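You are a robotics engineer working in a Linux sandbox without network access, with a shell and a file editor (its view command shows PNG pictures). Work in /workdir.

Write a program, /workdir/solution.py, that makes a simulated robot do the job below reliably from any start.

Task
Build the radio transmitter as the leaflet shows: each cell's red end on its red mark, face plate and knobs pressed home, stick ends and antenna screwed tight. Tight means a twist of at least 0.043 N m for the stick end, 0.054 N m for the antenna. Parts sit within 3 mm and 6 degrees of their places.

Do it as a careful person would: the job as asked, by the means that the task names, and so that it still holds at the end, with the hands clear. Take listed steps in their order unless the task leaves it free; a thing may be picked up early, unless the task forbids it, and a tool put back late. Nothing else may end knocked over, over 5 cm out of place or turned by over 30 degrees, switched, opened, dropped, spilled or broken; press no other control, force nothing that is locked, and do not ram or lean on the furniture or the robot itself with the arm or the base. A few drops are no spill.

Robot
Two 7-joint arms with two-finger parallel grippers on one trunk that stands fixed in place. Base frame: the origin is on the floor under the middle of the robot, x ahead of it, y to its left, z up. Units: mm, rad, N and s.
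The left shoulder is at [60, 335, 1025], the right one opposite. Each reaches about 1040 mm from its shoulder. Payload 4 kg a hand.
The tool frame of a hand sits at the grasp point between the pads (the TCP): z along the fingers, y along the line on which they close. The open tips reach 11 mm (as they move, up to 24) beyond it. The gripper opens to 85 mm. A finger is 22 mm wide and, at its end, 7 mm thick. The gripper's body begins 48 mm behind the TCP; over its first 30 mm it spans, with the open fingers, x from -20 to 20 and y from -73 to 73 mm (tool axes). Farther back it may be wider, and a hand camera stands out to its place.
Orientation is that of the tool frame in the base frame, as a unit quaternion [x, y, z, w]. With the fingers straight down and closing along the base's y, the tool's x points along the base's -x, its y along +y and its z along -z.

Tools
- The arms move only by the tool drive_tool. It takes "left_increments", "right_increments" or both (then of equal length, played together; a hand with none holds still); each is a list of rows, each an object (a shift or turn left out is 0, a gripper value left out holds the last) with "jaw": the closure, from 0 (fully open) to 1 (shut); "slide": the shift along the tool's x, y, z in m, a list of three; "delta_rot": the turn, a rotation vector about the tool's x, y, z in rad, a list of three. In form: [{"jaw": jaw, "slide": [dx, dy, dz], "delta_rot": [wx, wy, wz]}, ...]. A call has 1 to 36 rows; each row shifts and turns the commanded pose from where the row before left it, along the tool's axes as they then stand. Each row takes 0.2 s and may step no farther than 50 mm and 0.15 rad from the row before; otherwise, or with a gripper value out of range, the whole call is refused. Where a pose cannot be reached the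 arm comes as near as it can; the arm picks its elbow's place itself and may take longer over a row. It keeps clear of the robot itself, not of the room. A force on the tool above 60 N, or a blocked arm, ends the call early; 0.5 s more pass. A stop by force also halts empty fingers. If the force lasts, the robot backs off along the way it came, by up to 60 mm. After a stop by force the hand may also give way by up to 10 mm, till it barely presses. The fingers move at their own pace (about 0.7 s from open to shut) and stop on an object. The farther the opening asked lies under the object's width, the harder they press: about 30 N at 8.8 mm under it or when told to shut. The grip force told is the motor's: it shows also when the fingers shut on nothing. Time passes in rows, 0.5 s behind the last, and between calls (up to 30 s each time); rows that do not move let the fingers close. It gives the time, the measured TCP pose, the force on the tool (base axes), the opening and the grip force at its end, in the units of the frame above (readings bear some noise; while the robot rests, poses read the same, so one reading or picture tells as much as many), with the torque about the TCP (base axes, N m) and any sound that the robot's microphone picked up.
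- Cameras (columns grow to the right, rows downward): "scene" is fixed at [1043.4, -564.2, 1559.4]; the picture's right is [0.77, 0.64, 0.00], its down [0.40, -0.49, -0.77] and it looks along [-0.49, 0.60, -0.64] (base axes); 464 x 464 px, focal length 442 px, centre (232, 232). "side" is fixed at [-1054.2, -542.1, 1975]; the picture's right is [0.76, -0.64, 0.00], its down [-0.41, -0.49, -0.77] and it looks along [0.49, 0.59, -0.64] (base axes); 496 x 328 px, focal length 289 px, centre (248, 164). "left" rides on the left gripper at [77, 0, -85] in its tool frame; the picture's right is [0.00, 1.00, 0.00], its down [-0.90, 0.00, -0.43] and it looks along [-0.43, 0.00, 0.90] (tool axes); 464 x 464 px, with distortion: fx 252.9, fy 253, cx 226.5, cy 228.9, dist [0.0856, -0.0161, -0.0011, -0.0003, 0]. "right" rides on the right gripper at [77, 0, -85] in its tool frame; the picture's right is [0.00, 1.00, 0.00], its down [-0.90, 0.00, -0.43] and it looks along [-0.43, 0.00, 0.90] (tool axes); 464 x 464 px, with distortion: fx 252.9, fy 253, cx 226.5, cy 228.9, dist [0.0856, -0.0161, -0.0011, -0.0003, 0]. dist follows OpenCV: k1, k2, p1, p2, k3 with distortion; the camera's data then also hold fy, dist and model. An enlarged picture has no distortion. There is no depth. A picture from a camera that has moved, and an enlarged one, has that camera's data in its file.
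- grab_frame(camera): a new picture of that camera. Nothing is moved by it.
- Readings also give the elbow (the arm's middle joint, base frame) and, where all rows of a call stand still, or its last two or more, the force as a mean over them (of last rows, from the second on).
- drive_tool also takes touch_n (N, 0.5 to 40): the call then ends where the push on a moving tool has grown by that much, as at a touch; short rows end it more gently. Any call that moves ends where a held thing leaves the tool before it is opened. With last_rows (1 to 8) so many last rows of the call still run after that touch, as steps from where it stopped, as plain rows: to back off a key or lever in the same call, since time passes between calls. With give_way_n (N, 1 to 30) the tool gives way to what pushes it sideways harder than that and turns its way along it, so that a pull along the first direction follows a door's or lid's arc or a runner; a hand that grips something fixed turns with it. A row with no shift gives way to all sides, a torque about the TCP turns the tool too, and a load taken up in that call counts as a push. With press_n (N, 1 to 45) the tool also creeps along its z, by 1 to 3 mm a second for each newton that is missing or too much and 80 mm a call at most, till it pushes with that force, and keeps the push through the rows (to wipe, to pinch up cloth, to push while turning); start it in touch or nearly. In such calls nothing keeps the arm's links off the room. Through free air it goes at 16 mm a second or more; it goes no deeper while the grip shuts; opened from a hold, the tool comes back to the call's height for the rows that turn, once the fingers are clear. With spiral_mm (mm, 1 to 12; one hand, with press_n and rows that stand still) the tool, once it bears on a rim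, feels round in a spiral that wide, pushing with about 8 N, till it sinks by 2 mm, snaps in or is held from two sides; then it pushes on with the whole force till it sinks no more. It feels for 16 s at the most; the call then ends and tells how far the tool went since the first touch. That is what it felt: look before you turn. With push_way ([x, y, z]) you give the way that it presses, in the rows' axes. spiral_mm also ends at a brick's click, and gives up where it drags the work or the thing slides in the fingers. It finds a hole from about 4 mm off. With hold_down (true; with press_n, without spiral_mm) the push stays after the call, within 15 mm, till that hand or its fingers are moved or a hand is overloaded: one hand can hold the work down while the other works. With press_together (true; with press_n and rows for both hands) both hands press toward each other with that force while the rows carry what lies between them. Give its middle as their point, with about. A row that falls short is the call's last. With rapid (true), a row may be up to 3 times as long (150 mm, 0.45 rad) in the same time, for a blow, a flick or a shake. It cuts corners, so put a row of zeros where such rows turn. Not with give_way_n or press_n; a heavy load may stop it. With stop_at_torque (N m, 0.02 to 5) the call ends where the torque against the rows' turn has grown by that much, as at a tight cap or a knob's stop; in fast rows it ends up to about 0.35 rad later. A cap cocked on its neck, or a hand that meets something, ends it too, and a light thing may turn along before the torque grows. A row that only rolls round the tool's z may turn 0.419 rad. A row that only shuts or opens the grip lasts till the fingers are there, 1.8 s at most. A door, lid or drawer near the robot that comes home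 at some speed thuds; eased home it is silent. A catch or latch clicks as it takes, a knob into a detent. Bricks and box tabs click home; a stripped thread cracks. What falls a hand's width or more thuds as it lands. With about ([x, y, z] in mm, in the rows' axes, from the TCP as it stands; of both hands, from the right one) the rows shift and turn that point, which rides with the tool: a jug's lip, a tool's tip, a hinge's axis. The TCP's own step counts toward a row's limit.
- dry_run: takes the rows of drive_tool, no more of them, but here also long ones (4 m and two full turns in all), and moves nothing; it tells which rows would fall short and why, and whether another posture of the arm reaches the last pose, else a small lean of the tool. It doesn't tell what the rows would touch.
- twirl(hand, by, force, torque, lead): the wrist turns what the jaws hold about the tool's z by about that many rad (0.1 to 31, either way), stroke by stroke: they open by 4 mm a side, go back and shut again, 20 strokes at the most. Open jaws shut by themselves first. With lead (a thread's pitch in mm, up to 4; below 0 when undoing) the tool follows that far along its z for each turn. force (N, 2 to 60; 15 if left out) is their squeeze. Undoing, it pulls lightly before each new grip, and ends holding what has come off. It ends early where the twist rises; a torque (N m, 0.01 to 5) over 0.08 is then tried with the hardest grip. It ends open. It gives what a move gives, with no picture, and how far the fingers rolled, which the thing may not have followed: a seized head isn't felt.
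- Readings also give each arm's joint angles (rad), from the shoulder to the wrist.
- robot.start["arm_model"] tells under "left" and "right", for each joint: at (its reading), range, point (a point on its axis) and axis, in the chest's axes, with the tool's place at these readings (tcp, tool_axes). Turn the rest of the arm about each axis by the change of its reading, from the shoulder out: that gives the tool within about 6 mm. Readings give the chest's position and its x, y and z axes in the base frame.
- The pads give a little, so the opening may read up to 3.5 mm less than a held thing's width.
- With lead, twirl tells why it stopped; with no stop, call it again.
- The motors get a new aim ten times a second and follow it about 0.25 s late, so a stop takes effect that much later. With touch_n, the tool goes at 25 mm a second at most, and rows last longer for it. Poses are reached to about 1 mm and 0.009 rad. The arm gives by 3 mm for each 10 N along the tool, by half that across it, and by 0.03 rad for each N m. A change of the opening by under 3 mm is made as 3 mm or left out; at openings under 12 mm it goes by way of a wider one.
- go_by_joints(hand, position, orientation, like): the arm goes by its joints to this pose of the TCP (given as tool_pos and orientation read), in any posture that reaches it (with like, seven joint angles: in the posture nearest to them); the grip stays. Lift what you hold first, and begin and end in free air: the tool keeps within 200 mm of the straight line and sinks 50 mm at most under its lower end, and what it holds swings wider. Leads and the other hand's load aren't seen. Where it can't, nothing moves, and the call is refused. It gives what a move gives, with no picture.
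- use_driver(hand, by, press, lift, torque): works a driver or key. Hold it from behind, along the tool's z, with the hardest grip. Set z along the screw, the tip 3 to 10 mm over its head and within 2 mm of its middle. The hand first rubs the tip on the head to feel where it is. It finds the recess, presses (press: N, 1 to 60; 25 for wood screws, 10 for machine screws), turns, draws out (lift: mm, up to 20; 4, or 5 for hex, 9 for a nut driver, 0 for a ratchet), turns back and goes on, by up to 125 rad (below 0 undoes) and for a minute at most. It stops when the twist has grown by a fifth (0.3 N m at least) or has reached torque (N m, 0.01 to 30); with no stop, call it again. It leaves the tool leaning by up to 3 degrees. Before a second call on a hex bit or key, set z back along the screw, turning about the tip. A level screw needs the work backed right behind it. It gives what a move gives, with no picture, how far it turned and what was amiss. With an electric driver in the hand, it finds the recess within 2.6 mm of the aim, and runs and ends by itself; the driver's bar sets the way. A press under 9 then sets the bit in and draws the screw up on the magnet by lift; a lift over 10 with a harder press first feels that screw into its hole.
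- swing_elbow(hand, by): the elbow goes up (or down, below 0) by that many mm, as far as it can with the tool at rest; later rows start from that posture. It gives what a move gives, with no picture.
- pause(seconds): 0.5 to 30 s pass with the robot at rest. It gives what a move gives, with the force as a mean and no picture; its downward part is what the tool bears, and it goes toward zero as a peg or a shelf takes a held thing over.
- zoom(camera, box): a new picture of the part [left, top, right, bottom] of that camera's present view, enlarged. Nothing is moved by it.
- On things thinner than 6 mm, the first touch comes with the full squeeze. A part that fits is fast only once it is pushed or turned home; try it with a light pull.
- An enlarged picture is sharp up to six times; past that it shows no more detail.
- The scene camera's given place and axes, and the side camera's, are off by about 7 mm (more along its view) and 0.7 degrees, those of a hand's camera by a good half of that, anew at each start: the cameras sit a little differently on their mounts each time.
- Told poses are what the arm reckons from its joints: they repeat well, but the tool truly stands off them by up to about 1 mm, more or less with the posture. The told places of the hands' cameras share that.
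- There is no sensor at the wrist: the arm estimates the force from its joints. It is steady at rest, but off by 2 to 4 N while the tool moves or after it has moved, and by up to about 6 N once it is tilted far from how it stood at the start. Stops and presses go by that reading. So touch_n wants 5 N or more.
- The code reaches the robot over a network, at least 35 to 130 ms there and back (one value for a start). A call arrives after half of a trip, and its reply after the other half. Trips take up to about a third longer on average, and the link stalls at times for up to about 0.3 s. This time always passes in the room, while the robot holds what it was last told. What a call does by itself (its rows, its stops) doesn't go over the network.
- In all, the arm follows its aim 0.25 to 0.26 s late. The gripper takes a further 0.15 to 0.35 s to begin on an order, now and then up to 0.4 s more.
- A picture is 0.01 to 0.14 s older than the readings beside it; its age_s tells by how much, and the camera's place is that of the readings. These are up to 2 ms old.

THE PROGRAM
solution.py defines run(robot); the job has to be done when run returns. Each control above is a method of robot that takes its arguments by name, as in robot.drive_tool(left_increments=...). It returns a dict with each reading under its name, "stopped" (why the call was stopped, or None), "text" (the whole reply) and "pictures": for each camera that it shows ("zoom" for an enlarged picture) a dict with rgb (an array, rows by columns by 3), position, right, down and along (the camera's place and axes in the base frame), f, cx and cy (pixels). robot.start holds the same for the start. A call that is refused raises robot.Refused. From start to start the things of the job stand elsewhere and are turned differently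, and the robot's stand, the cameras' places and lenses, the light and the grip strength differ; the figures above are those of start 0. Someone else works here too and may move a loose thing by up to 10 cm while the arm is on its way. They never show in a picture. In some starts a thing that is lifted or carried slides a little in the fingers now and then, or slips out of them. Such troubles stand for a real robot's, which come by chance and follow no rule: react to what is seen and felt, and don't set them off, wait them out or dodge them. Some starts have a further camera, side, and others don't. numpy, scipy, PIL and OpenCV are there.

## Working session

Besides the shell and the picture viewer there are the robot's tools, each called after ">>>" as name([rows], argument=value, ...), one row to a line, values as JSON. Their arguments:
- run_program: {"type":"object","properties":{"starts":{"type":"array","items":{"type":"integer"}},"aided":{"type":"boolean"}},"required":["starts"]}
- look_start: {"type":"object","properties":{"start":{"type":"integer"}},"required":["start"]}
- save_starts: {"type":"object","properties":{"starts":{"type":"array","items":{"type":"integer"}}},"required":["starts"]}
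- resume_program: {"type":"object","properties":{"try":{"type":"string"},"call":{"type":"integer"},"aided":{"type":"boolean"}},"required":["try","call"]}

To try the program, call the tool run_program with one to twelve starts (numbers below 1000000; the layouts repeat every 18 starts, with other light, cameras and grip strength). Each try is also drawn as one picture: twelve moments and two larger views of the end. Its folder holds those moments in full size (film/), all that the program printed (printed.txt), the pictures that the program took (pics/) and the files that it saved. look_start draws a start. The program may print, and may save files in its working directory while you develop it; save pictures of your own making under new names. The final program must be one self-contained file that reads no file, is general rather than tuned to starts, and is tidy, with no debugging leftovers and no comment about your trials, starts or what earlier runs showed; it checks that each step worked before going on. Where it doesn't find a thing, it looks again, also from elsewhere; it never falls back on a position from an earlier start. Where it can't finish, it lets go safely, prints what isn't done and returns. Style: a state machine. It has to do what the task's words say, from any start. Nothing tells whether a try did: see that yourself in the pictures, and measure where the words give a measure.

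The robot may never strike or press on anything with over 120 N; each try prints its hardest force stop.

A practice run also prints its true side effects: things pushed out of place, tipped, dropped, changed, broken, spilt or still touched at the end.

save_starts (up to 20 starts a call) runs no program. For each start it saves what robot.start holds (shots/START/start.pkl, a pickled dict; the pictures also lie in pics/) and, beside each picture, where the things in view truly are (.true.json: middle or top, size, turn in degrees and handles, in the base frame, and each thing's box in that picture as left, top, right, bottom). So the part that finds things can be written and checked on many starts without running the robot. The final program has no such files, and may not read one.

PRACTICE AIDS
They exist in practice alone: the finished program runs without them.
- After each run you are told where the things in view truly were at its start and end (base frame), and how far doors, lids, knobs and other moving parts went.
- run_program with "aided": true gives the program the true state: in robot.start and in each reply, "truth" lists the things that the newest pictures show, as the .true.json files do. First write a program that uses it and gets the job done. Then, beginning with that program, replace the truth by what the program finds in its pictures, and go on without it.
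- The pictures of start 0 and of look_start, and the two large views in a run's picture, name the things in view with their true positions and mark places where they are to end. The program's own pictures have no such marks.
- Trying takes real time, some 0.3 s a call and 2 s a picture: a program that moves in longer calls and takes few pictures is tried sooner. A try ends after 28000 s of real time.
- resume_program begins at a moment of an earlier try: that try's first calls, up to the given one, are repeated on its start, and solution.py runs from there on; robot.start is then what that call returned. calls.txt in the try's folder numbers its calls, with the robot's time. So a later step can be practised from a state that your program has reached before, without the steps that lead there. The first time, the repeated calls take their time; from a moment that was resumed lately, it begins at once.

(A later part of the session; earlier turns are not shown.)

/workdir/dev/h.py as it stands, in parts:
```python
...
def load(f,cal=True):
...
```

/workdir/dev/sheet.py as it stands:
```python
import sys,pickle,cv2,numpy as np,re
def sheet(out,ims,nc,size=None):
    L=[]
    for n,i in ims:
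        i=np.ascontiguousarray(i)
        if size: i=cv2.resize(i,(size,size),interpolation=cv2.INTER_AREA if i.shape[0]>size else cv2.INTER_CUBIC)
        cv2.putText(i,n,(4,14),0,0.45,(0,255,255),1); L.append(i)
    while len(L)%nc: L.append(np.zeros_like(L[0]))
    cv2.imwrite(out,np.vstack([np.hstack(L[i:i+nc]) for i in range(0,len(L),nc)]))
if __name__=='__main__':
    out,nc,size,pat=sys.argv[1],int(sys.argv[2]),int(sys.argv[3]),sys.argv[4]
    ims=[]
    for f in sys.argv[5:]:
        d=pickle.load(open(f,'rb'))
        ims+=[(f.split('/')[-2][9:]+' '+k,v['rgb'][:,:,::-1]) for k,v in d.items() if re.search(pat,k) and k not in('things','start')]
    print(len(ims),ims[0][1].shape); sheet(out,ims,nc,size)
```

```bash
cd /workdir && cat src/g_crew*; cat dev/wrap.py dev/build.sh dev/limit.py dev/brief.sh
```

```text
# ---------------------------------------------------------------- getting about and looking

OPEN = 85.0
LADEN_HEIGHT, EMPTY_HEIGHT, JUMP_HEIGHT = 60, 100, 190
FACING_DOWN = spin(Y, -25) @ spin(Z, 180) @ FLIPPED
# roll, heading and lean of the tool, and the camera's distance
CASE_VIEWS = [(180, 0, 25, 270), (90, -20, 25, 300), (10, 0, 12, 300), (260, -20, 25, 300)]


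def slanted(degrees, count=8):
    """Downward directions that lean by this much to all sides."""
    return unit(ring(np.tan(np.radians(degrees)), -1, count))


class Crew:
    """Both arms at the bench: one works while the other rests."""

    def __init__(self, robot):
        self.arms = [Arm(robot, side) for side in ('left', 'right')]
        self.bench = self.busy = None
        self.load = self.hold = None  # the thing in the busy hand, and its pose in the tool's frame

    def bulk(self, *widths):
        """Points on the hand at these openings, and on its load."""
        points = [part(width) for width in widths for part in (finger_points, hand_points)]
        return np.vstack(points + ([moved(self.hold, self.load.kind.skin)] if self.load else []))

    def roof(self):
        """The heights that a hand has to stay over on its way."""
        things = [thing for thing in self.bench.things if thing is not self.load]
        return np.maximum(widened(self.bench.heights(things), 12), UNKNOWN) + 8

    def over(self, heights, pose, points):
        return shift(0, 0, max(-self.bench.clearance(heights, pose, points), 0)) @ pose

    def travel(self, arm, goal, width=None):
        """Takes the hand up, across and down to the goal; on the way it opens to this width."""
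        if self.busy not in (arm, None):
            self.withdraw()
        self.busy = arm
        width = width or arm.width
        roof, points = self.roof(), self.bulk(arm.width, width)
        cruise = 0 if norm((goal - arm.aim)[:3, 3]) < 110 else LADEN_HEIGHT if self.load else EMPTY_HEIGHT
        opening = [width] * bool(abs(width - arm.width) > 1.5)
        for extra in range(0, 151, 25):
            heights = np.maximum(roof + extra, cruise)
            start, end = (arm.drawn_in(self.over(heights, pose, points)) for pose in (arm.aim, goal))
            path = arm.glide(start, end)
            if path is None:
                break
            if self.bench.clearance(roof, np.array(path), points).min() > -4:
                arm.follow(line(arm.aim, start) + opening + path + line(end, goal))
                return
        heights = np.full(GRID, JUMP_HEIGHT)
        start, end = (arm.drawn_in(self.over(heights, pose, np.zeros((1, 3)))) for pose in (arm.aim, goal))
        arm.follow(line(arm.aim, start) + opening)
        arm.jump(end)
        arm.go(goal)

    def stand_off(self, arm, tool, distance):
        """Takes the open hand to where it looks at what it would hold at this tool pose."""
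        self.travel(arm, arm.drawn_in(self.over(self.roof(), tool @ shift(0, 0, -distance), self.bulk(OPEN))), OPEN)

    def put_down(self):
        """Lowers the load, if there is one, till it rests on something, and lets it go."""
        if self.load:
            self.load = None
            self.busy.go(shift(0, 0, -200) @ self.busy.aim, 4, touch_n=6)
            self.busy.grip(self.busy.width + 10)

    def withdraw(self):
        if self.busy and self.bench:
            self.travel(self.busy, self.busy.rest, OPEN)

    def viewpoint(self, point, directions, distance, arms=None):
        """The arm and the tool pose that see the point best along one of these directions, or None."""
        heights = self.bench.heights([thing for thing in self.bench.things if norm(thing.middle - point) > 12])
        rays = point - np.arange(14, 140, 4.0)[:, None] * unit(directions)[:, None]
        hidden = self.bench.clearance(heights, np.eye(4), rays) < 0
        roof, points, best = self.roof(), self.bulk(OPEN), (np.inf, None)
        for arm, (direction, blocked) in product(arms or self.arms, zip(directions, hidden)):
            tools = arm.viewpoints(point, direction, distance)
            costs = arm.strain(tools) + 0.3 * abs(arm.chain.posture(tools)[0][:, 4:] - arm.joints[4:]).sum(1) \
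                + np.where(self.bench.clearance(roof, tools, points) < 0, np.inf, 0) + (arm is not self.busy) + 5 * blocked
            if costs.min() < best[0]:
                best = (costs.min(), (arm, tools[costs.argmin()]))
        return best[1]

    def look(self, point, directions, size, distance=240, arms=None):
        """An enlarged picture of the point along one of these directions, or None if no hand gets there."""
        found = self.viewpoint(point, directions, distance, arms)
        if found is None:
            return None
        self.travel(*found, OPEN)
        return self.busy.picture(point, size)

    def overview(self, spot):
        """A picture of all that lies round this spot of the board."""
        goal = shift(at(self.bench.board, [*spot, 200])) @ FACING_DOWN
        arm = min(self.arms, key=lambda arm: arm.strain(goal) + (arm is not self.busy))
        self.travel(arm, arm.drawn_in(goal), OPEN)
        return arm.picture()

    def calibrate(self):
        """Finds the case, and where each camera truly sits on its hand; gives the pictures of the case."""
        for arm in self.arms:
            arm.jump(arm.rest)
        self.bench = self.busy = None
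        cases, views = [], []
        for arm in self.arms:
            goal = shift(560, 200 * arm.outward, 950) @ FACING_DOWN
            self.travel(arm, goal) if self.bench else arm.fly(goal)
            self.busy, fingers = arm, []
            for width, size in ((14, 70), (OPEN, 135)):
                arm.grip(width)
                fingers.append(arm.picture(arm.pose[:3, 3], size))
            fit_mount(arm, fingers)
            self.bench = self.bench or Bench(self.find_case(arm))
            views = self.case_views(arm)
            cases.append(fit_mount_and_case(arm, fingers, views, self.bench.case))
        self.bench = Bench(blend(*cases, 0.5))
        return views

    def find_case(self, arm):
        for x, y in product((600, 520, 680), (40, 200, -120)):
            arm.fly(arm.drawn_in(shift(x, y * arm.outward, 960) @ FACING_DOWN))
            view = arm.picture()
            score, pose = max((search(view, FRAMES, height) for height in range(704, 801, 8)), key=lambda found: found[0])
            if score > FOUND:
                return pose
        raise Setback('the case is not to be seen')

    def case_views(self, arm):
        middle, views = at(self.bench.case, [0, 0, 18]), []
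        for roll, heading, lean, distance in CASE_VIEWS:
            turn = spin(Z, arm.outward * heading) @ spin(Y, -lean) @ spin(Z, arm.outward * (roll - heading)) @ FLIPPED
            goal = shift(middle - at(turn @ arm.mount @ spin(X, 8), distance * Z)) @ turn
            if np.isfinite(arm.chain.strain(goal)):
                self.travel(arm, goal)
                views.append(arm.picture(middle, 250))
        return views


def finger_sights(fingers, mount):
    return [(view, finger_patches(min(view.width, OPEN)), lambda x: inv(mount(x)), lambda _, points: True)
            for view in fingers]


def fit_mount(arm, fingers):
    """Corrects the camera's place on the hand till the fingers are where the pictures show them."""
    across = np.arange(-14, 15)
    tools = scatter(inv(arm.told_mount), across, across, np.arange(-18, 19, 1.5), [-1, 0, 1])
    scores = sum(agreement(view, patches, tools, 0.5) for view, patches, _, _ in finger_sights(fingers, None))
    guess = inv(tools[scores.argmax()])
    x, support = align(finger_sights(fingers, lambda x: nudge(x) @ guess), [3, 3, 3, 0.4, 0.4, 0.4], (1.5, 1.2, 1, 0.7, 0.5))
    arm.mount = nudge(x) @ guess
    if support < 0.4:
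        raise Setback(f'the {arm.side} camera does not show its fingers')


def fit_mount_and_case(arm, fingers, views, guess):
    """Turns the camera about the fingers till all its pictures agree on one pose of the case, and gives that."""
    if len(views) < 2:
        raise Setback(f'the {arm.side} camera does not get round the case')
    across, first = np.arange(-10, 11), arm.mount
    cases = scatter(guess, across, across, [-8, -4, 0, 4, 8], [-2, -1, 0, 1, 2])
    guess = cases[agreement(views[0], FRAMES, inv(views[0].camera) @ cases, 0.8).argmax()]

    def mount(x):
        return about([11, 0, 5], nudge(x[:6])) @ first

    def case(x):
        return guess @ nudge([*x[6:9], 0, 0, x[9]])

    sights = [(view, CASE, lambda x, tool=view.tool: inv(tool @ mount(x)) @ case(x), View.shows) for view in views]
    x, support = align(finger_sights(fingers, mount) + sights, [0.03] * 3 + [1, 1, 1, 5, 5, 5, 2], (4, 3, 3, 2, 1.5, 1, 0.7))
    if support < 0.5:
        raise Setback(f'the {arm.side} camera does not show the case')
    arm.mount = mount(x)
    wood = moved(case(x), corners(range(-150, 111, 10), (-104, -100, 100, 104), [0]))
    arm.balance = np.float32(WOOD / np.nanmedian(np.vstack([view.colours(wood) for view in views]), axis=0))
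    return case(x)


def red_ends(views, case):
    """For each cell's bay, to which side along the case's y its red mark lies."""
    def redness(bay, side):
        mark = moved(case, corners(range(-6, 7, 2), range(-4, 5, 2), [10]) + [bay[0], bay[1] + 27 * side, 0])
        red, green, _ = np.nanmean(np.vstack([view.colours(mark) for view in views]), axis=0)
        return red / green

    return [max((-1, 1), key=lambda side: redness(bay, side)) for bay in BAYS]




# ================= dev only
import pickle, time, traceback
np.set_printoptions(precision=1, suppress=True, linewidth=220)
class Dev:
    log=None; time=0; truth=[]; hook=None; calls=0; replay=False
def L(*a):
    print(*a, file=Dev.log, flush=True)
def D(p): return '%s y%.1f t%.1f'%(p[:3,3],np.degrees(np.arctan2(p[1,0],p[0,0])),angle_between(p[:3,2],Z))
def TR(kind,point):
    c=[t for t in Dev.truth or [] if kind.name in t['name']]
    if not c: return ''
    t=min(c,key=lambda t:norm(t['centre']-point)); return 'TRUE d%s y%.0f t%.0f'%(point-t['centre'],t['yaw'],t['tilt'])
class Recorder:
    def __init__(s,robot):
        s.r=robot; s.Refused=robot.Refused; s.start=robot.start; s.f=None if Dev.replay else open('rec.pkl','wb')
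        if s.f: pickle.dump(dict(robot.start),s.f)
    def __getattr__(s,name):
        def call(**kw):
            Dev.calls+=1
            try: r=getattr(s.r,name)(**kw)
            except s.Refused as e:
                if s.f: pickle.dump((name,str(e)),s.f); s.f.flush()
                raise
            if s.f:
                q=dict(r); q['pictures']={k:dict(p,rgb=cv2.imencode('.png',p['rgb'])[1]) for k,p in (r.get('pictures') or {}).items()}
                pickle.dump((name,q),s.f); s.f.flush()
            Dev.time=r.get('time',Dev.time)
            if r.get('truth'): Dev.truth=r['truth']
            Dev.last=r
            return r
        return call
def wrap(owner,name,after):
    f=owner[name] if isinstance(owner,dict) else getattr(owner,name)
    def g(*a,**k):
        r=f(*a,**k); after(r,*a,**k); return r
    if isinstance(owner,dict): owner[name]=g
    else: setattr(owner,name,g)
def state_logger(name):
    f=getattr(Job,name)
    def g(s):
        L('%s #%d t%.0f %s'%(name.upper(),Dev.calls,Dev.time,s.step.kind.name if s.step.kind else ''))
        try: return f(s)
        except Setback as e: L('  SETBACK',e); raise
        except Exception as e: L('  ERROR',traceback.format_exc()); raise
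    setattr(Job,name,g)
for _s in State:
    if _s is not State.DONE: state_logger(_s.name.lower())
_follow=Arm.follow
def follow(s,steps,**o):
    goal=([p for p in steps if np.ndim(p)] or [s.aim])[-1]; h=s.heard
    try: return _follow(s,steps,**o)
    finally:
        r=Dev.last; ex=[l for l in r['text'].split('\n') if l and not l.startswith(('left_','right_','time','chest','left joints','right joints'))]
        L('    .%s n%d %s e%s a%.1f F%s w%.1f %s %s'%(s.side[0],len(steps),s.pose[:3,3],(s.pose-goal)[:3,3],np.degrees(norm(turn_of(inv(goal)@s.pose))),np.array(r.get(s.side+'_ft_force')),s.width,' '.join('%s=%s'%(k[:5],v) for k,v in o.items() if k!='push_way'),' | '.join(e[:70] if 'commanded pose now' in e else e[:200] for e in ex)))
Arm.follow=follow
wrap(Arm,'jump',lambda r,s,*g:L('    .%s JUMP %s'%(s.side[0],s.pose[:3,3])))
G=globals()
def after_fit(r,views,outlines,pose,spread,*a,**k):
    import sys
    who=sys._getframe(2).f_code.co_name
    if who in('pick','locate_case','seated','attempt','flute_pattern','find_plate'):
        c=np.vstack([o.points for o in outlines]).mean(0); kind=[q for q in SMALL_KINDS+(PLATE,) if q.outlines is outlines]
        L('   fit %s %s sup %.2f d%s r%s'%(who,kind[0].name if kind else 'case',r[1],at(r[0],c)-at(pose,c),np.degrees(turn_of(r[0]@inv(pose)))),TR(kind[0],at(r[0],kind[0].middle)) if kind else '')
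        if Dev.hook: Dev.hook(who,views,outlines,r[0],k.get('shows',View.shows),r[1])
wrap(G,'fit',after_fit)
def after_ways(r,s,views,kind,*a):
    kind=getattr(kind,'kind',kind)
    L('   ways',kind.name,len(views),' ; '.join('%.2f %s'%(sc,D(shift(t.middle)@frame(t.pose[:3,:3],0))) for sc,t in r),TR(kind,r[0][1].middle))
    if Dev.hook: Dev.hook('ways',views,kind.outlines,r[0][1].pose,View.shows,r[0][0])
wrap(Bench,'weigh',after_ways)
wrap(G,'next_move',lambda m,*a:L('   move %s %s w%d gap%.1f c%.1f seat=%s lean %.0f>%.0f take%s put%s'%(m.thing.kind.name,m.arm.side,m.width,m.gap,m.cost,m.to_seat,angle_between(m.take[:3,2],-Z),angle_between(m.put[:3,2],-Z),m.take[:3,3],m.put[:3,3])))
wrap(G,'fit_mount_and_case',lambda r,arm,f,v,g:L('   mount',arm.side,len(v),(inv(arm.told_mount)@arm.mount)[:3,3],np.degrees(turn_of(inv(arm.told_mount)@arm.mount)),'case',D(r),'bal',1/arm.balance))
wrap(G,'red_ends',lambda r,*a:L('   red',r))
def after_pattern(r,*a):
    L('   pattern corr %.2f peak %d'%(r@getattr(Dev,'pat',r),round(abs(np.fft.rfft(r,2000))[20:].argmax()*2*np.pi/2000/(1.8/99)+20*2*np.pi/2000/(1.8/99)))); Dev.pat=r
wrap(G,'flute_pattern',after_pattern)
_run=run
def run(robot):
    Dev.log=Dev.log or open('log.txt','w'); t0=time.time()
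    try: _run(Recorder(robot))
    finally: L('END t%.0f calls %d real %.0f cpu %.0f'%(Dev.time,Dev.calls,time.time()-t0,time.process_time()))
#!/bin/sh
cd /workdir; if [ "$1" = final ]; then cat src/*.py > solution.py; else cat src/*.py dev/wrap.py $1 > solution.py; fi; python -m py_compile solution.py && wc -l solution.py
_rec=Job.recover
def recover(s):
    Dev.n=getattr(Dev,'n',0)+1
    if Dev.n>7: raise SystemError('dev limit')
    return _rec(s)
Job.recover=recover
#!/bin/sh
# brief.sh RUN : condensed log
grep -v '^    \.' /workdir/runs/$1/log.txt | awk '/fit attempt/{n++; if(n>1) next} !/fit attempt/{if(n>1) print "   (+" n-1 " attempts)"; n=0} {print}' | cut -c1-${2:-170}
```

```bash
cd /workdir && cat src/h_job*
```

```text
# ---------------------------------------------------------------- the job

PATIENCE = 14  # moves and setbacks that one step may take
# spots of the board to look from, and whether to look into the case and off the board too
SURVEY_SPOTS = [((-125, y), False) for y in (220, 70, -80, -230)] \
    + [((x, side * y), True) for x, side in ((-50, 1), (-200, -1)) for y in (-290, -145, 0, 145, 290)]
SMALL_KINDS = (GIMBAL, ANTENNA, CELL, DISPLAY, RADIO, MENU_KNOB, STICK_END, TRIM_KNOB)


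class State(Enum):
    CALIBRATE = auto()
    CHOOSE = auto()
    SURVEY = auto()
    INSPECT = auto()
    PLAN = auto()
    PICK = auto()
    CARRY = auto()
    SET_DOWN = auto()
    INSERT = auto()
    PRESS = auto()
    SCREW = auto()
    TEST = auto()
    CHECK = auto()
    REVIEW = auto()
    RECOVER = auto()
    FINISH = auto()
    DONE = auto()


@dataclass(eq=False)
class Step:
    """A step of the leaflet: a kind of part, its seat in the case, and how far the work on it has come."""
    kind: Kind
    seat: np.ndarray
    thing: Thing = None
    turns: float = 0.0  # that are left to screw
    fastened: bool = False
    tries: int = 0

    @property
    def done(self):
        return self.thing is not None and self.thing.fitted


def deviation(thing, seat):
    """How far the thing stands beside and over its seat, and by how many degrees it is turned from it."""
    kind = thing.kind
    way = thing.middle - at(seat, kind.middle)
    if kind.turns == ROUND:
        angle = angle_between(thing.pose[:3, 2], seat[:3, 2])
    else:
        angle = min(np.degrees(norm(turn_of(inv(pose) @ thing.pose))) for pose in variants(kind, seat))
    return norm(way[:2]), way[2], angle


def frame_size(kind):
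    """The side of a picture that shows this kind with some room round it."""
    return 1.3 * kind.size + 45


class Job:
    def __init__(self, robot):
        self.robot, self.crew = robot, Crew(robot)
        self.steps, self.step, self.move, self.target = [], Step(None, None), None, None
        self.failures, self.lost = [], []  # tool poses that did not work; things that were not where they seemed
        self.reviewed = False

    @property
    def bench(self):
        return self.crew.bench

    @property
    def seat(self):
        return self.bench.case @ self.step.seat

    def planner(self, thing):
        return Planner(self.crew.arms, self.bench, thing)

    def run(self):
        state = State.CALIBRATE
        while state is not State.DONE:
            try:
                state = getattr(self, state.name.lower())()
            except (Setback, ValueError, self.robot.Refused) as setback:
                print(f'{state.name.lower()}: {setback}')
                self.step.tries += 1
                state = State.RECOVER if self.step.tries <= PATIENCE else State.FINISH

    # ------------------------------------------------------------ finding out

    def calibrate(self):
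        views = self.crew.calibrate()
        self.steps = [Step(kind, seat) for kind, seat in leaflet(red_ends(views, self.bench.case))]
        return State.CHOOSE

    def choose(self):
        step = next((step for step in self.steps if not step.done), None)
        if not self.reviewed and (step is None or step.kind is PLATE):
            return State.REVIEW
        if step is None:
            return State.FINISH
        if step is not self.step:
            self.step, self.failures = step, []
        if step.thing not in self.bench.things:
            loose = [thing for thing in self.bench.things if thing.kind is step.kind and not thing.fitted]
            if not loose:
                return State.SURVEY
            step.thing = min(loose, key=lambda thing: norm(thing.middle - self.seat[:3, 3]))
        return State.INSPECT

    def missing(self, kind):
        return sum(step.kind is kind for step in self.steps) > sum(thing.kind is kind for thing in self.bench.things)

    def lose(self, thing):
        """The thing is not where it was, so nothing is known any more of those that lie loose."""
        self.lost.append(thing)
        self.bench.things = [other for other in self.bench.things if other.fitted]
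        raise Setback(f'the {thing.kind.name} is not where it was')

    def survey(self):
        for spot, thorough in SURVEY_SPOTS:
            if any(self.missing(step.kind) for step in self.steps):
                view = self.crew.overview(spot)
                if self.missing(PLATE):
                    self.find_plate(view)
                for kind in SMALL_KINDS:
                    for point in self.bench.leads(view, kind, thorough):
                        if self.missing(kind):
                            self.follow_lead(view.arm, kind, point)
        if not any(thing.kind is self.step.kind and not thing.fitted for thing in self.bench.things):
            self.step.tries += 3
            raise Setback(f'the {self.step.kind.name} is not to be seen')
        return State.CHOOSE

    def find_plate(self, view):
        score, pose = max((search(view, PLATE.outlines[1:], self.bench.case[2, 3] + height) for height in range(-12, 49, 12)),
                          key=lambda found: found[0])
        if score > FOUND:
            self.bench.things.append(Thing(PLATE, fit([view], PLATE.outlines, pose, (3, 3, 3, 2, 2, 3))[0]))

    def follow_lead(self, arm, kind, point):
        """Takes note of a thing of this kind near the point, if a closer look shows one that could be there."""
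        bench = self.bench
        view, floor = arm.picture(point, frame_size(kind)), bench.floor()
        score, thing = bench.recognise([view], kind, point, floor)[0]
        shown = view.shows(moved(inv(view.camera) @ thing.pose, kind.skin)).mean()
        doubt = 0.15 * sum(other.kind is kind and norm(other.middle - thing.middle) < 20 for other in self.lost)
        if score * shown > SURE + min(doubt, 0.3) and bench.clearance(floor, thing.pose, (kind.points + kind.middle) / 2) > -6 \
                and all(norm(thing.middle - other.middle) > 10 for other in bench.things):
            bench.things.append(thing)

    def inspect(self):
        """Finds just how the part lies, from two sides, and from more while it may be the other way round."""
        thing, crew = self.step.thing, self.crew
        kind, point, floor = thing.kind, thing.middle, self.bench.floor(thing)
        size = frame_size(kind)
        first = crew.look(point, slanted(14), size)
        if first is None:
            self.lose(thing)
        others = np.vstack([slanted(14), slanted(28)])
        others = others[angle_between(others, point - first.camera[:3, 3]) > 25]
        views = [view for view in (first, crew.look(point, others, size, arms=[first.arm])) if view]
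        ways = self.bench.weigh(views, thing, floor)
        if ways[0][0] < 0.9:
            ways = max(ways, self.bench.recognise(views, kind, point, floor), key=lambda found: found[0][0])
        if ways[0][0] < SURE:
            self.lose(thing)
        for facing in [way.pose[:3, :3] @ kind.mark.facing for _, way in ways if kind.mark]:
            if len(ways) > 1 and abs(facing[2]) < 0.7:
                directions = np.vstack([slanted(45, 16), slanted(58, 16)])
                view = crew.look(point, directions[unit(directions) @ facing < -0.6], size, 210, [first.arm])
                views += [view] * bool(view)
                ways = self.bench.weigh(views, ways[0][1], floor)
        thing.pose = ways[0][1].pose
        return State.PLAN

    def plan(self):
        step = self.step
        kind, (beside, over, angle) = step.kind, deviation(step.thing, self.seat)
        if beside < 2.5 and angle < 5 and over < 2.5 and (step.fastened or kind.fastening == 'set'):
            return self.accept()
        step.tries += 1
        if step.tries > PATIENCE:
            return State.FINISH
        if beside < 2.5 and angle < 5 and over < kind.spare + 0.5 * kind.entry and kind.fastening != 'set':
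            return State[kind.fastening.upper()]
        self.move = next_move(self.crew.arms, self.bench, step.thing, self.seat, self.failures)
        return State.PICK

    def locate_case(self, view):
        """Follows the case, which may slide a little in its nest; the fitted plate stands for it."""
        crew, bench = self.crew, self.bench
        plate = next((thing for thing in bench.things if thing.kind is PLATE and thing.fitted), None)
        outlines, base = (PLATE.outlines, plate.pose) if plate else (CASE, bench.case)
        load = crew.load and Thing(crew.load.kind, view.tool @ crew.hold)
        heights = widened(bench.heights([thing for thing in bench.things if thing is not crew.load]), 2)
        pose, support = fit([view], outlines, base, IN_NEST, shows=bench.sight(heights, load))
        if support > 0.45:
            bench.move_case(pose @ inv(base))

    def locate_load(self, view):
        """Finds how the thing sits in the fingers, in which it may have slid or turned."""
        crew = self.crew
        kind, middle = crew.load.kind, at(crew.hold, crew.load.kind.middle)

        def attempt(x, z, turn):
            guess = view.tool @ shift(x, 0, z) @ about(middle, spin(Y, turn)) @ crew.hold
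            return fit([view], kind.outlines, guess, IN_HAND, axes=view.tool, shows=lambda _, local: view.shows(local, True))

        pose, support = attempt(0, 0, 0)
        if support < SURE:
            others = (attempt(*slip) for slip in product((-5, 0, 5), (0, 5), (-12, 0, 12)))
            pose, support = max((pose, support + 0.15), *others, key=lambda found: found[1])
        if support < 0.55:
            raise Setback(f'the {kind.name} does not sit in the fingers as it should')
        crew.hold = inv(view.tool) @ pose

    # ------------------------------------------------------------ handling

    def pick(self):
        move, crew = self.move, self.crew
        arm, thing, kind = move.arm, move.thing, move.thing.kind
        self.target = inv(self.bench.case) @ move.put @ inv(move.take) @ thing.pose
        if kind is PLATE:
            crew.stand_off(arm, move.put, 80)
            self.locate_case(arm.picture(self.seat[:3, 3], 230))
        crew.stand_off(arm, move.take, 45)
        pose, support = fit([arm.picture(thing.middle, frame_size(kind))], kind.outlines, thing.pose, NEARBY,
                            shows=self.bench.sight(self.bench.floor(thing)))
        if support < 0.5:
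            self.failures.append(move.take)
            self.lose(thing)
        move.take, thing.pose = pose @ inv(thing.pose) @ move.take, pose
        hover, opening = self.planner(thing).hover(pose, move.take, move.width), move.width + 2 * move.gap
        crew.travel(arm, hover, opening)
        arm.go(move.take, 4, touch_n=7)
        if arm.pose[2, 3] < move.take[2, 3] + 3.5:
            arm.grip(0)
        if not arm.holds(move.width) or arm.width > opening - 2:
            self.failures.append(move.take)
            arm.follow([opening + 3] + line(arm.aim, hover))
            raise Setback(f'the fingers did not close on the {kind.name}')
        error = (inv(arm.pose) @ move.take)[:3, 3]
        crew.load, crew.hold = thing, shift(error * [1, 0, 1]) @ inv(move.take) @ pose
        self.step.fastened = False
        arm.go(hover, 12)
        return State.CARRY

    def put_pose(self):
        """The tool pose that brings the held thing to where it is meant to go."""
        return self.bench.case @ self.target @ inv(self.crew.hold)

    def carry(self):
        """Takes the thing over its place, and corrects for what the camera shows there."""
        move, crew = self.move, self.crew
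        arm, kind, planner = move.arm, move.thing.kind, self.planner(move.thing)

        def hover():
            return planner.hover(self.bench.case @ self.target, self.put_pose(), move.width)

        crew.travel(arm, hover())
        for _ in range(4):
            view = arm.picture(at(arm.pose @ crew.hold, kind.middle), max(frame_size(kind), 125))
            self.locate_load(view)
            if move.to_seat and kind is not PLATE:
                self.locate_case(view)
            cost, rise = planner.costs(self.bench.case @ self.target, self.put_pose()[None], move.width, 1, kind.drop + 1.5)
            if not np.isfinite(cost[crew.arms.index(arm), 0]):
                raise Setback(f'the {kind.name} has slid too far in the fingers')
            change = inv(arm.pose) @ hover()
            arm.go(hover(), 15)
            if norm(change[:3, 3]) < 3.5 and norm(turn_of(change)) < 0.06:
                break
        move.rise = rise[0]
        return State.INSERT if move.to_seat else State.SET_DOWN

    def let_go(self, gap):
        crew, move = self.crew, self.move
        arm, thing = move.arm, move.thing
        thing.pose, crew.load = arm.pose @ crew.hold, None
        arm.grip(move.width + 2 * gap)
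        arm.go(self.planner(thing).hover(thing.pose, arm.aim, move.width), 15)

    def lower(self, tool):
        """Sets the held thing down by feel, at about this tool pose."""
        self.move.arm.go(shift(0, 0, 10) @ tool, 4, touch_n=7) or self.move.arm.go(shift(0, 0, -1) @ tool, 1.5, touch_n=5)
        self.let_go(self.move.gap)

    def set_down(self):
        self.lower(self.put_pose())
        self.failures = []
        return State.INSPECT

    def insert(self):
        move, arm, kind = self.move, self.move.arm, self.step.kind
        level = shift(0, 0, kind.spare) @ self.put_pose()
        arm.heard, self.reviewed = '', False

        def entered():
            return 'snap' in arm.heard or arm.pose[2, 3] - level[2, 3] < max(0.55 * kind.entry, move.rise + 1.5)

        arm.settle(shift(0, 0, kind.entry + 4) @ level)
        arm.go(shift(0, 0, move.rise - 1) @ level, 1.5, touch_n=6)
        if not entered():
            arm.press(12, spiral_mm=4)
        if not arm.holds(move.width):
            raise Setback(f'the {kind.name} has left the fingers')
        if not entered():
            self.failures.append(move.take)
            arm.go(shift(0, 0, 15) @ arm.aim, 8)
            raise Setback(f'the {kind.name} does not go in')
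        self.step.turns = kind.thread[0]
        self.step.fastened = kind.fastening == 'set' or (kind.fastening == 'press' and arm.snaps_under(16, 22))
        self.let_go(RELEASE_GAP)
        return State.CHECK if self.step.fastened else State[kind.fastening.upper()]

    def press(self):
        """Presses the part home with the shut finger tips."""
        step = self.step
        arm, tool = self.planner(step.thing).push(self.seat)
        self.crew.travel(arm, shift(0, 0, 16) @ tool, 10)
        arm.grip(0)
        arm.heard = ''
        arm.go(shift(0, 0, -5) @ tool, 2, touch_n=6)
        step.fastened = arm.snaps_under(26, 36) or abs(arm.pose[2, 3] - tool[2, 3]) < 1.5
        arm.go(shift(0, 0, 25) @ tool, 10)
        if not step.fastened:
            raise Setback(f'the {step.kind.name} does not snap in')
        return State.CHECK

    def screw(self):
        """Turns the part down its thread and somewhat farther; once it is tight, the pads slip on it."""
        arm, tool, angle = self.planner(self.step.thing).stroke(self.seat)
        self.turn(arm, tool, angle, int(np.ceil((self.step.turns + 0.5) * 360 / angle)))
        return State.TEST

    def turn(self, arm, tool, angle, count):
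        """Makes so many clockwise strokes from this tool pose; the first ones press the part onto its thread."""
        step, bench, kind = self.step, self.bench, self.step.kind
        pitch, width = kind.thread[1], kind.widths[1]
        hover = self.planner(step.thing).hover(shift(0, 0, kind.spare) @ self.seat, tool, width)
        tool = inv(self.seat) @ tool
        self.crew.travel(arm, hover, width + 8)
        self.locate_case(arm.picture(step.thing.middle, 150))
        for stroke in range(count):
            arc = [self.seat @ shift(0, 0, step.turns * pitch) @ spin(Z, -turn) @ tool
                   for turn in np.linspace(0, angle, int(angle / 8) + 2)]
            if stroke == 0 and arm.go(arc[0], 3, touch_n=7) and arm.pose[2, 3] > arc[0][2, 3] + 3:
                raise Setback(f'the fingers do not get round the {kind.name}')
            if stroke < 3 and step.turns:
                arm.follow([arc[0], 0])
                arm.press(4, arc[1:])
            else:
                arm.follow([arc[0], 0] + arc[1:])
            gripped = arm.holds(width)
            arm.follow([width + 8] + arc[-2::-1])
            if not gripped:
                raise Setback(f'the {kind.name} is not between the fingers')
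            step.turns = max(step.turns - angle / 360, 0)
        arm.go(hover, 15)

    def test(self):
        """The part is tight if its flutes stay where they are through a stroke that would put them out of step."""
        step, crew, kind = self.step, self.crew, self.step.kind
        step.thing.pose = self.seat
        arm, tool, angle = self.planner(step.thing).stroke(self.seat)
        pitch, point = 360 / kind.flutes[0], at(self.seat, [0, 0, 10])
        viewpoint = crew.viewpoint(point, np.vstack([slanted(45, 12), slanted(55, 12)]), 190, [arm])
        if viewpoint is None:
            raise Setback(f'the {kind.name} cannot be seen from the side')

        def pattern():
            crew.travel(*viewpoint, OPEN)
            return flute_pattern(arm.picture(point, 70), kind, self.seat)

        before = pattern()
        self.turn(arm, tool, (angle // pitch - 1 / 3) * pitch, 1)
        step.fastened = pattern() @ before > 0.3
        if not step.fastened:
            step.turns = 1.0
            raise Setback(f'the {kind.name} is not tight yet')
        return State.CHECK

    # ------------------------------------------------------------ making sure

    def seated(self, view, step):
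        """Whether the picture shows the step's part in its seat, the right way round."""
        seat = self.bench.case @ step.seat
        pose, support = fit([view], step.kind.outlines, seat, IN_SEAT, (2, 1.5, 1, 0.7),
                            shows=self.bench.sight(self.bench.floor(step.thing)))
        found = Thing(step.kind, pose)
        beside, over, angle = deviation(found, seat)
        return support > 0.6 and np.hypot(beside, over) < 2.5 and angle < 5 and mark_evidence([view], found) >= 0

    def accept(self):
        self.step.thing.pose, self.step.thing.fitted = self.seat, True
        return State.CHOOSE

    def check(self):
        kind = self.step.kind
        self.step.thing.pose = self.seat
        view = self.crew.look(self.step.thing.middle, slanted(25), frame_size(kind), 210, [self.crew.busy])
        if view is None or not self.seated(view, self.step):
            raise Setback(f'the {kind.name} does not seem to be in its place')
        return self.accept()

    def review(self):
        """Looks over the inner parts before the plate hides them, and over the outer ones at the end."""
        self.reviewed = True
        plate = next(i for i, step in enumerate(self.steps) if step.kind is PLATE)
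        view = self.crew.look(at(self.bench.case, [0, 0, 25]), slanted(12), 240, 300)
        if view:
            self.locate_case(view)
            steps = self.steps[plate:] if self.steps[plate].done else self.steps[:plate]
            for step in [step for step in steps if not self.seated(view, step)]:
                step.thing.fitted = False
        return State.CHOOSE

    def recover(self):
        """Puts back what the hand still holds, and takes the step up again."""
        crew, move = self.crew, self.move
        if crew.load:
            move.arm.grip(0)
            if not move.arm.holds(move.width):
                crew.load = None
                self.lose(move.thing)
            crew.travel(move.arm, self.planner(move.thing).hover(move.thing.pose, move.take, move.width))
            self.lower(move.take)
        return State.CHOOSE if self.steps else State.CALIBRATE

    def finish(self):
        """Lets go of all, clears the hands away, and tells what is not done."""
        crew = self.crew
        for action in (self.recover, crew.put_down, crew.withdraw):
            try:
                action()
            except (Setback, ValueError, self.robot.Refused) as setback:
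                print(f'finish: {setback}')
        undone = [step.kind.name for step in self.steps if not step.done] if self.steps else ['all parts']
        print('Not fitted: ' + ', '.join(undone) if undone else 'The transmitter is built.')
        return State.DONE


def run(robot):
    Job(robot).run()
```

```bash
cd /workdir && ls runs | tail -20; for i in 1 2 3 4 5 6 7 8 9 10 11 12; do echo "== $i"; grep -h '^   mount' runs/022_start$i/log.txt 2>/dev/null | cut -c1-140; done
```

```text
018_start24
018_start26
018_start27
018_start29
018_start31
019_start5
020_start0
021_start0
022_start1
022_start10
022_start11
022_start12
022_start2
022_start3
022_start4
022_start5
022_start6
022_start7
022_start8
022_start9
== 1
   mount left 4 [-5.8 -6.8  2.3] [-0.2 -0.1 -0.4] case [685.2  45.4 751.7] y0.0 t0.0 bal [101.8  98.   88.7]
   mount right 4 [2.1 4.5 6.5] [ 0.2  0.1 -0.6] case [684.9  46.1 752.1] y0.1 t0.0 bal [107.2 103.9  94.8]
== 2
   mount left 4 [-3.4 -0.1  3.1] [ 0.4 -0.1 -0.3] case [684.9  44.3 751.4] y-0.1 t0.0 bal [91.2 86.1 80. ]
   mount right 4 [-4.2  2.3 -2.7] [-0.  -0.   0.3] case [685.4  44.5 752. ] y-0.1 t0.0 bal [97.9 94.2 85.4]
== 3
   mount left 4 [-2.5  3.2  6. ] [ 0.1 -0.1  0.1] case [685.2  42.7 752.6] y-0.1 t0.0 bal [84.8 85.  87.1]
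   mount right 4 [ 1.3 -1.3  4.7] [-0.3 -0.3  0. ] case [685.2  44.5 752.2] y-0.0 t0.0 bal [91.4 92.5 97.2]
== 4
   mount left 4 [-2.1 -0.3 -7.4] [0.1 0.1 0.2] case [683.4  44.7 751.9] y-0.1 t0.0 bal [89.8 85.8 77.1]
   mount right 4 [ 1.9 -2.6 -0.2] [ 0.  -0.2 -0.2] case [684.2  44.3 751. ] y-0.1 t0.0 bal [98.1 92.  81.4]
== 5
   mount left 4 [-0.1  3.2  0.6] [ 0.2 -0.1 -0.1] case [684.1  44.1 751.7] y-0.2 t0.0 bal [115.  114.9 111.9]
   mount right 4 [3.4 1.8 0.3] [-0.5 -0.   0.4] case [685.1  44.8 752.3] y-0.0 t0.0 bal [141.1 134.2 135. ]
== 6
   mount left 4 [-2.8 -1.4  1.6] [-0.2  0.1  0.3] case [685.   43.8 751.6] y-0.1 t0.0 bal [112.6 106.1  96.6]
   mount right 4 [-0.   4.3 -5.2] [ 0.2 -0.4 -0.3] case [683.5  45.7 750.3] y0.2 t0.0 bal [120.3 113.1 102.4]
== 7
   mount left 4 [-1.5 -0.   4.2] [0.6 0.3 0.2] case [685.4  45.  752.4] y-0.1 t0.0 bal [95.  86.8 75. ]
   mount right 4 [-1.5  2.4 -1.2] [ 0.2  0.4 -0.3] case [685.9  44.4 752.7] y-0.1 t0.0 bal [93.5 84.7 72.9]
== 8
   mount left 4 [1.  0.  6.2] [-0.2  0.2  0.1] case [685.5  45.  751.7] y0.1 t0.0 bal [90.6 86.6 74.7]
   mount right 4 [-2.3  3.3 17.5] [ 0.2  0.2 -0.1] case [685.3  45.1 751.8] y-0.0 t0.0 bal [101.   96.5  85.5]
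== 9
   mount left 4 [-3.7  0.2 -2.6] [ 0.5  0.5 -0. ] case [684.9  45.7 751.2] y-0.0 t0.0 bal [90.  79.7 68.5]
   mount right 4 [ 5.5 -1.5  7.6] [ 0.3 -0.  -0.4] case [685.4  44.7 752.2] y0.0 t0.0 bal [107.3  93.   78.9]
== 10
   mount left 4 [2.7 4.4 8. ] [ 0.4 -0.4  0.1] case [684.9  43.3 752.4] y-0.0 t0.0 bal [123.8 116.6 100.8]
   mount right 4 [-0.5  0.6 -7.9] [ 0.1  0.1 -0.1] case [685.3  44.8 751.9] y0.0 t0.0 bal [122.1 114.   92.8]
== 11
   mount left 4 [-3.8  2.2 -6.2] [ 0.3  0.4 -0.2] case [684.4  45.9 751.5] y0.0 t0.0 bal [87.  81.  92.3]
   mount right 4 [0.3 0.8 5.6] [-0.3 -0.1  0.1] case [686.1  43.7 752. ] y-0.2 t0.0 bal [105.5  99.3 109. ]
== 12
   mount left 4 [  4.   -2.2 -11.2] [ 0.1 -0.   0.1] case [684.5 -55.9 751.6] y-0.1 t0.0 bal [96.1 91.7 85. ]
   mount right 4 [-1.7  1.5 -3.1] [-0.2 -0.  -0.1] case [685.5 -54.6 751.6] y0.0 t0.0 bal [110.8 102.4  95.8]
```

```bash
cd /workdir && ls shots | tr '\n' ' '; echo; cat dev/h.py dev/replay.py; python - <<'E'
import pickle
s=pickle.load(open('shots/1/start.pkl','rb'))
p=s['pictures']['left']; print({k:(v if k!='rgb' else v.shape) for k,v in p.items()})
f=open('runs/022_start11/rec.pkl','rb'); s=pickle.load(f); print(s.get('truth')[:3])
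E
```

```text
0 1 10 11 12 13 14 15 16 17 2 3 4 5 6 7 8 9 
import pickle,glob,sys,time,os
sys.path.insert(0,'/workdir/dev')
from sheet import sheet
for _f in sorted(glob.glob('/workdir/src/[a-z]_*.py')): exec(compile(open(_f).read(),_f,'exec'))
np.set_printoptions(precision=2,suppress=True,linewidth=200)
class FA:
    def __init__(s,p): s.told_mount=p['told_mount']; s.mount=s.told_mount.copy(); s.balance=np.ones(3,np.float32)/130; s.side=p['side']
SETS=sorted(glob.glob('/workdir/runs/01[78]_start*/data.pkl'))
def load(f,cal=True):
    d=pickle.load(open(f,'rb')); arms={s[0]:FA(d[s[0]+'_ov0']) for s in('left','right')}; V={}
    for k,p in d.items():
        if k in('things','start'): continue
        A=arms[p['side'][0]]; A.width=p['width']; V[k]=View(A,p); V[k].thing=p.get('thing')
    case=None
    cf=f.replace('data.pkl','cal.pkl')
    if cal and os.path.exists(cf):
        c=pickle.load(open(cf,'rb')); case=c['case']
        for h in 'lr': arms[h].mount,arms[h].balance=c[h]
    return d,arms,V,case
def show(v,outlines=(),pose=None,im=None,col=(0,255,255),k=2,to_camera=None,shows=View.shows):
    if im is None: im=cv2.resize(np.ascontiguousarray((255*(v.rgb/255)**0.8).astype(np.uint8)[:,:,::-1]),None,fx=k,fy=k,interpolation=cv2.INTER_CUBIC)
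    if outlines:
        for _,P,px,n in trace(v,outlines,inv(v.camera)@pose if to_camera is None else to_camera,shows):
            for p in px: cv2.circle(im,tuple(((p+0.5)*k*16-8).astype(int).tolist()),16,col,-1,cv2.LINE_AA,4)
    return im
def desc(p): return '%s yaw %.1f tilt %.1f'%(p[:3,3],np.degrees(np.arctan2(p[1,0],p[0,0])),angle_between(p[:3,2],Z))
KN=dict(radio=RADIO,display=DISPLAY,menu=MENU_KNOB,trim=TRIM_KNOB,gimbal=GIMBAL,cell=CELL,end=STICK_END,antenna=ANTENNA,plate=PLATE)
BYNAME={k.name:k for k in KN.values()}; BYNAME['round cell']=CELL
import sys,pickle,glob,os,re,io
sys.path.insert(0,'/workdir/dev')
from sheet import sheet
class Done(BaseException): pass
class Fake:
    class Refused(Exception): pass
    def __init__(s,run,upto=1e9):
        s.f=open(run+'/rec.pkl','rb'); s.start=pickle.load(s.f); s.n=0; s.upto=upto
    def __getattr__(s,name):
        def call(**kw):
            s.n+=1
            try: n,r=pickle.load(s.f)
            except EOFError: raise Done('end')
            if n!=name or s.n>s.upto: raise Done('diverged at %d: %s vs %s'%(s.n,name,n))
            if isinstance(r,str): raise s.Refused(r)
            r['pictures']={k:dict(p,rgb=cv2.imdecode(p['rgb'],1)) for k,p in r['pictures'].items()}
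            return r
        return call
def show(v,outlines=(),pose=None,shows=None,k=1.5):
    im=cv2.resize(np.ascontiguousarray((255*(v.rgb/255)**0.8).astype(np.uint8)[:,:,::-1]),None,fx=k,fy=k,interpolation=cv2.INTER_CUBIC)
    if outlines:
        for _,P,px,n in trace(v,outlines,inv(v.camera)@pose,shows or View.shows):
            for p in px: cv2.circle(im,tuple(((p+0.5)*k*16-8).astype(int).tolist()),18,(0,255,255),-1,cv2.LINE_AA,4)
    return im
def load_program(run,current):
    fs=sorted(glob.glob('/workdir/src/*.py'))+['/workdir/dev/wrap.py'] if current else [run+'/solution.py']
    for f in fs: exec(compile(open(f).read(),f,'exec'),globals())
def replay(run_dir,upto=1e9,log=None):
    Dev.replay=True; Dev.log=log or io.StringIO(); Dev.calls=0
    try: globals()['run'](Fake(run_dir,upto))
    except Done as e: print(e)
if __name__=='__main__':
    # replay.py RUN pattern lo hi [cur] : overlay sheet of the fits between two calls
    rd=glob.glob('/workdir/runs/'+sys.argv[1])[0]; pat,lo,hi=sys.argv[2],int(sys.argv[3]),int(sys.argv[4])
    load_program(rd,len(sys.argv)>5); ims={}
    def hook(who,views,outlines,pose,shows,sup):
        if re.search(pat,who) and lo<=Dev.calls<=hi:
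            for i,v in enumerate(views):
                key=(who,id(v.rgb) if who=='ways' else Dev.calls,i,id(outlines))
                if key not in ims or who=='ways' or sup>ims[key][2]: ims[key]=('%d %s %.2f'%(Dev.calls,who,sup),show(v,outlines,pose,shows),sup,v)
    Dev.hook=hook; replay(rd,hi,open('/workdir/v/replay.txt','w'))
    ims=[v[:2] for v in ims.values()]; n=len(ims); nc=2 if n<=4 else 3 if n<=9 else 4 if n<=16 else 5 if n<=25 else 6
    print(n); sheet('/workdir/v/a.png',ims,min(nc,n),min(696,1500//nc))
{'position': array([ 354.9,  160.2, 1151.3]), 'right': array([-1.e-04,  1.e+00,  1.e-04]), 'down': array([9.030e-01, 1.000e-04, 4.296e-01]), 'along': array([ 4.296e-01,  2.000e-04, -9.030e-01]), 'f': 252.9, 'cx': 226.5, 'cy': 228.9, 'fy': 253.0, 'dist': array([ 0.0856, -0.0161, -0.0011, -0.0003,  0.    ]), 'model': 'radial', 'age_s': 0.036, 'rgb': (464, 464, 3)}
[{'name': 'stick gimbal', 'centre': [839.0, 60.0, 772.0], 'size': [42.0, 42.0, 53.0], 'yaw': 16.0, 'tilt': 19, 'foot_top_z': [740.0, 804.0]}, {'name': 'stick gimbal', 'centre': [765.0, -170.0, 778.0], 'size': [42.0, 42.0, 53.0], 'yaw': -94.0, 'tilt': 0, 'foot_top_z': [752.0, 805.0]}, {'name': 'radio module', 'centre': [718.0, -118.0, 762.0], 'size': [22.0, 40.0, 21.0], 'yaw': 95.0, 'tilt': 0, 'foot_top_z': [752.0, 773.0]}]
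```

```bash
cd /workdir && python - <<'E'
import json,glob
for i in range(18):
    T={}
    for f in glob.glob(f'shots/{i}/**/*.true.json',recursive=True):
        d=json.load(open(f))
        d=d['things'] if isinstance(d,dict) and 'things' in d else d
        for t in d:
            c=t.get('centre') or t.get('middle') or t.get('top')
            T[(t['name'],tuple(c))]=t
    keep=[t for t in T.values() if any(k in t['name'] for k in('gimbal','module','knob','cell','stick end','antenna','plate'))]
    print(i,' '.join('%s(%d,%d,%d t%s)'%(t['name'].replace('stick ','').replace(' module','').replace(' knob','').replace('round ','').replace('face ',''),*t['centre'],t.get('tilt')) for t in sorted(keep,key=lambda t:t['name'])))
E
```

```text
0 antenna(780,-277,796 t0) display(689,-192,765 t0) plate(710,200,774 t0) menu(565,22,760 t0) radio(705,-270,762 t0) cell(570,-204,761 t10) cell(570,-266,761 t10) end(609,-127,759 t86) end(660,-277,759 t86) gimbal(528,-151,778 t0) gimbal(765,-220,778 t0) trim(534,237,760 t0) trim(597,191,760 t0)
1 antenna(780,-227,796 t0) display(699,-144,765 t0) plate(710,250,774 t0) menu(533,108,760 t0) radio(726,-208,762 t0) cell(570,-154,761 t10) cell(570,-216,761 t10) end(565,0,759 t86) end(533,-118,759 t86) gimbal(736,-82,778 t0) gimbal(806,-167,778 t0) trim(529,323,760 t0) trim(592,187,760 t0)
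2 antenna(780,-227,796 t0) display(700,-115,765 t0) plate(710,250,774 t0) menu(521,-2,760 t0) radio(632,-189,762 t0) cell(570,-154,761 t10) cell(570,-216,761 t10) end(564,-64,759 t85) end(801,-140,759 t87) gimbal(830,-77,774 t16) gimbal(708,-202,778 t0) trim(537,368,748 t90) trim(528,197,760 t0)
3 antenna(780,-227,796 t0) display(700,-115,765 t0) plate(710,250,774 t0) menu(556,32,760 t0) radio(688,-192,762 t0) cell(570,-154,761 t10) cell(570,-216,761 t10) end(582,-85,759 t86) end(634,-241,759 t86) gimbal(835,2,773 t14) gimbal(792,-119,778 t0) trim(575,340,760 t0) trim(565,252,760 t0)
4 antenna(780,-227,796 t0) display(658,-117,765 t0) plate(710,250,774 t0) menu(545,186,760 t0) radio(652,-187,762 t0) cell(570,-154,761 t10) cell(570,-216,761 t10) end(588,204,759 t87) end(833,-159,747 t87) gimbal(574,-102,778 t0) gimbal(765,-170,778 t0) trim(522,332,760 t0) trim(523,278,760 t0)
5 antenna(780,-227,796 t0) display(699,-149,765 t0) plate(710,250,774 t0) menu(543,161,760 t0) radio(638,-140,762 t0) cell(570,-154,761 t10) cell(570,-216,761 t10) end(558,4,759 t87) end(632,-211,759 t87) gimbal(497,48,772 t21) gimbal(806,-178,778 t0) trim(570,355,748 t0) trim(541,270,760 t0)
6 antenna(780,-227,796 t0) display(637,-163,765 t0) plate(710,250,774 t0) menu(554,101,760 t0) radio(737,-213,762 t0) cell(570,-154,761 t10) cell(570,-216,761 t10) end(747,-115,759 t87) end(701,-170,759 t87) gimbal(580,-105,778 t0) gimbal(835,-152,772 t18) trim(532,342,760 t0) trim(549,193,760 t0)
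7 antenna(780,-227,796 t0) display(719,-225,765 t0) plate(710,250,774 t0) menu(842,70,748 t0) radio(839,-155,751 t90) cell(570,-154,761 t10) cell(570,-216,761 t10) end(507,170,747 t85) end(660,-184,759 t87) gimbal(530,90,778 t0) gimbal(765,-170,778 t0) trim(497,309,748 t90) trim(530,269,760 t0)
8 antenna(780,-227,796 t0) display(700,-115,765 t0) plate(710,250,774 t0) menu(542,150,760 t0) radio(638,-233,762 t0) cell(570,-154,761 t10) cell(570,-216,761 t10) end(623,-100,759 t87) end(802,-158,759 t87) gimbal(830,-22,774 t16) gimbal(710,-212,778 t0) trim(572,328,760 t0) trim(534,37,760 t0)
9 antenna(780,-227,796 t0) display(700,-115,765 t0) plate(710,250,774 t0) menu(530,-63,760 t0) radio(659,-219,762 t0) cell(570,-154,761 t10) cell(570,-216,761 t10) end(507,32,752 t180) end(699,-177,759 t87) gimbal(832,33,773 t16) gimbal(752,-160,778 t0) trim(528,295,760 t0) trim(556,123,760 t0)
10 antenna(780,-227,796 t0) display(700,-115,765 t0) plate(710,250,774 t0) menu(531,168,760 t0) radio(636,-123,762 t0) cell(570,-154,761 t10) cell(570,-216,761 t10) end(856,-29,747 t87) end(652,-203,759 t86) gimbal(558,-59,778 t0) gimbal(781,-140,778 t0) trim(510,351,748 t0)
11 antenna(780,-227,796 t0) display(700,-160,765 t0) plate(710,250,774 t0) menu(557,81,760 t0) radio(718,-118,762 t0) cell(570,-154,761 t10) cell(570,-216,761 t10) end(540,-39,759 t87) end(605,-120,759 t85) gimbal(839,60,772 t19) gimbal(765,-170,778 t0) trim(535,318,760 t0) trim(557,283,760 t0)
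12 antenna(780,-327,796 t0) display(696,-256,765 t0) plate(710,150,774 t0) menu(666,-171,760 t0) radio(705,-320,762 t0) cell(570,-254,761 t10) cell(570,-316,761 t10) end(822,-191,752 t180) end(633,-346,759 t87) gimbal(522,-43,778 t0) gimbal(782,-265,778 t0) trim(558,265,748 t90) trim(533,-155,760 t0)
13 antenna(780,-277,796 t0) display(700,-165,765 t0) plate(710,200,774 t0) menu(560,-107,760 t0) radio(668,-261,762 t0) cell(570,-204,761 t10) cell(570,-266,761 t10) end(549,114,759 t87) end(651,-217,759 t87) gimbal(835,-126,773 t14) gimbal(765,-220,778 t0) trim(494,262,748 t87) trim(503,202,748 t90)
14 antenna(780,-277,796 t0) display(700,-165,765 t0) plate(710,200,774 t0) menu(530,10,760 t0) radio(705,-270,762 t0) cell(570,-204,761 t10) cell(570,-266,761 t10) end(537,150,759 t86) end(806,-174,759 t85) gimbal(550,-74,778 t0) gimbal(643,-244,778 t0) trim(529,236,760 t0) trim(588,112,760 t0)
15 antenna(780,-227,796 t0) display(700,-137,765 t0) plate(710,250,774 t0) menu(545,224,760 t0) radio(704,-197,762 t0) cell(570,-154,761 t10) cell(570,-216,761 t10) end(594,159,759 t87) end(643,-192,759 t87) gimbal(838,21,772 t19) gimbal(765,-170,778 t0) trim(550,297,760 t0) trim(521,169,760 t0)
16 antenna(780,-227,796 t0) display(700,-115,765 t0) plate(710,250,774 t0) menu(526,53,760 t0) radio(638,-139,762 t0) cell(570,-154,761 t10) cell(570,-216,761 t10) end(593,184,759 t87) end(694,-174,759 t87) gimbal(830,88,774 t17) gimbal(802,-169,778 t0) trim(560,327,760 t0) trim(543,227,760 t0)
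17 antenna(780,-177,796 t0) display(700,-65,765 t0) plate(710,300,774 t0) menu(526,100,760 t0) radio(705,-170,762 t0) cell(570,-104,761 t10) cell(570,-166,761 t10) end(589,-37,759 t87) end(657,-158,759 t87) gimbal(503,42,774 t20) gimbal(794,-75,778 t0) trim(589,383,760 t0) trim(548,205,760 t0)
```

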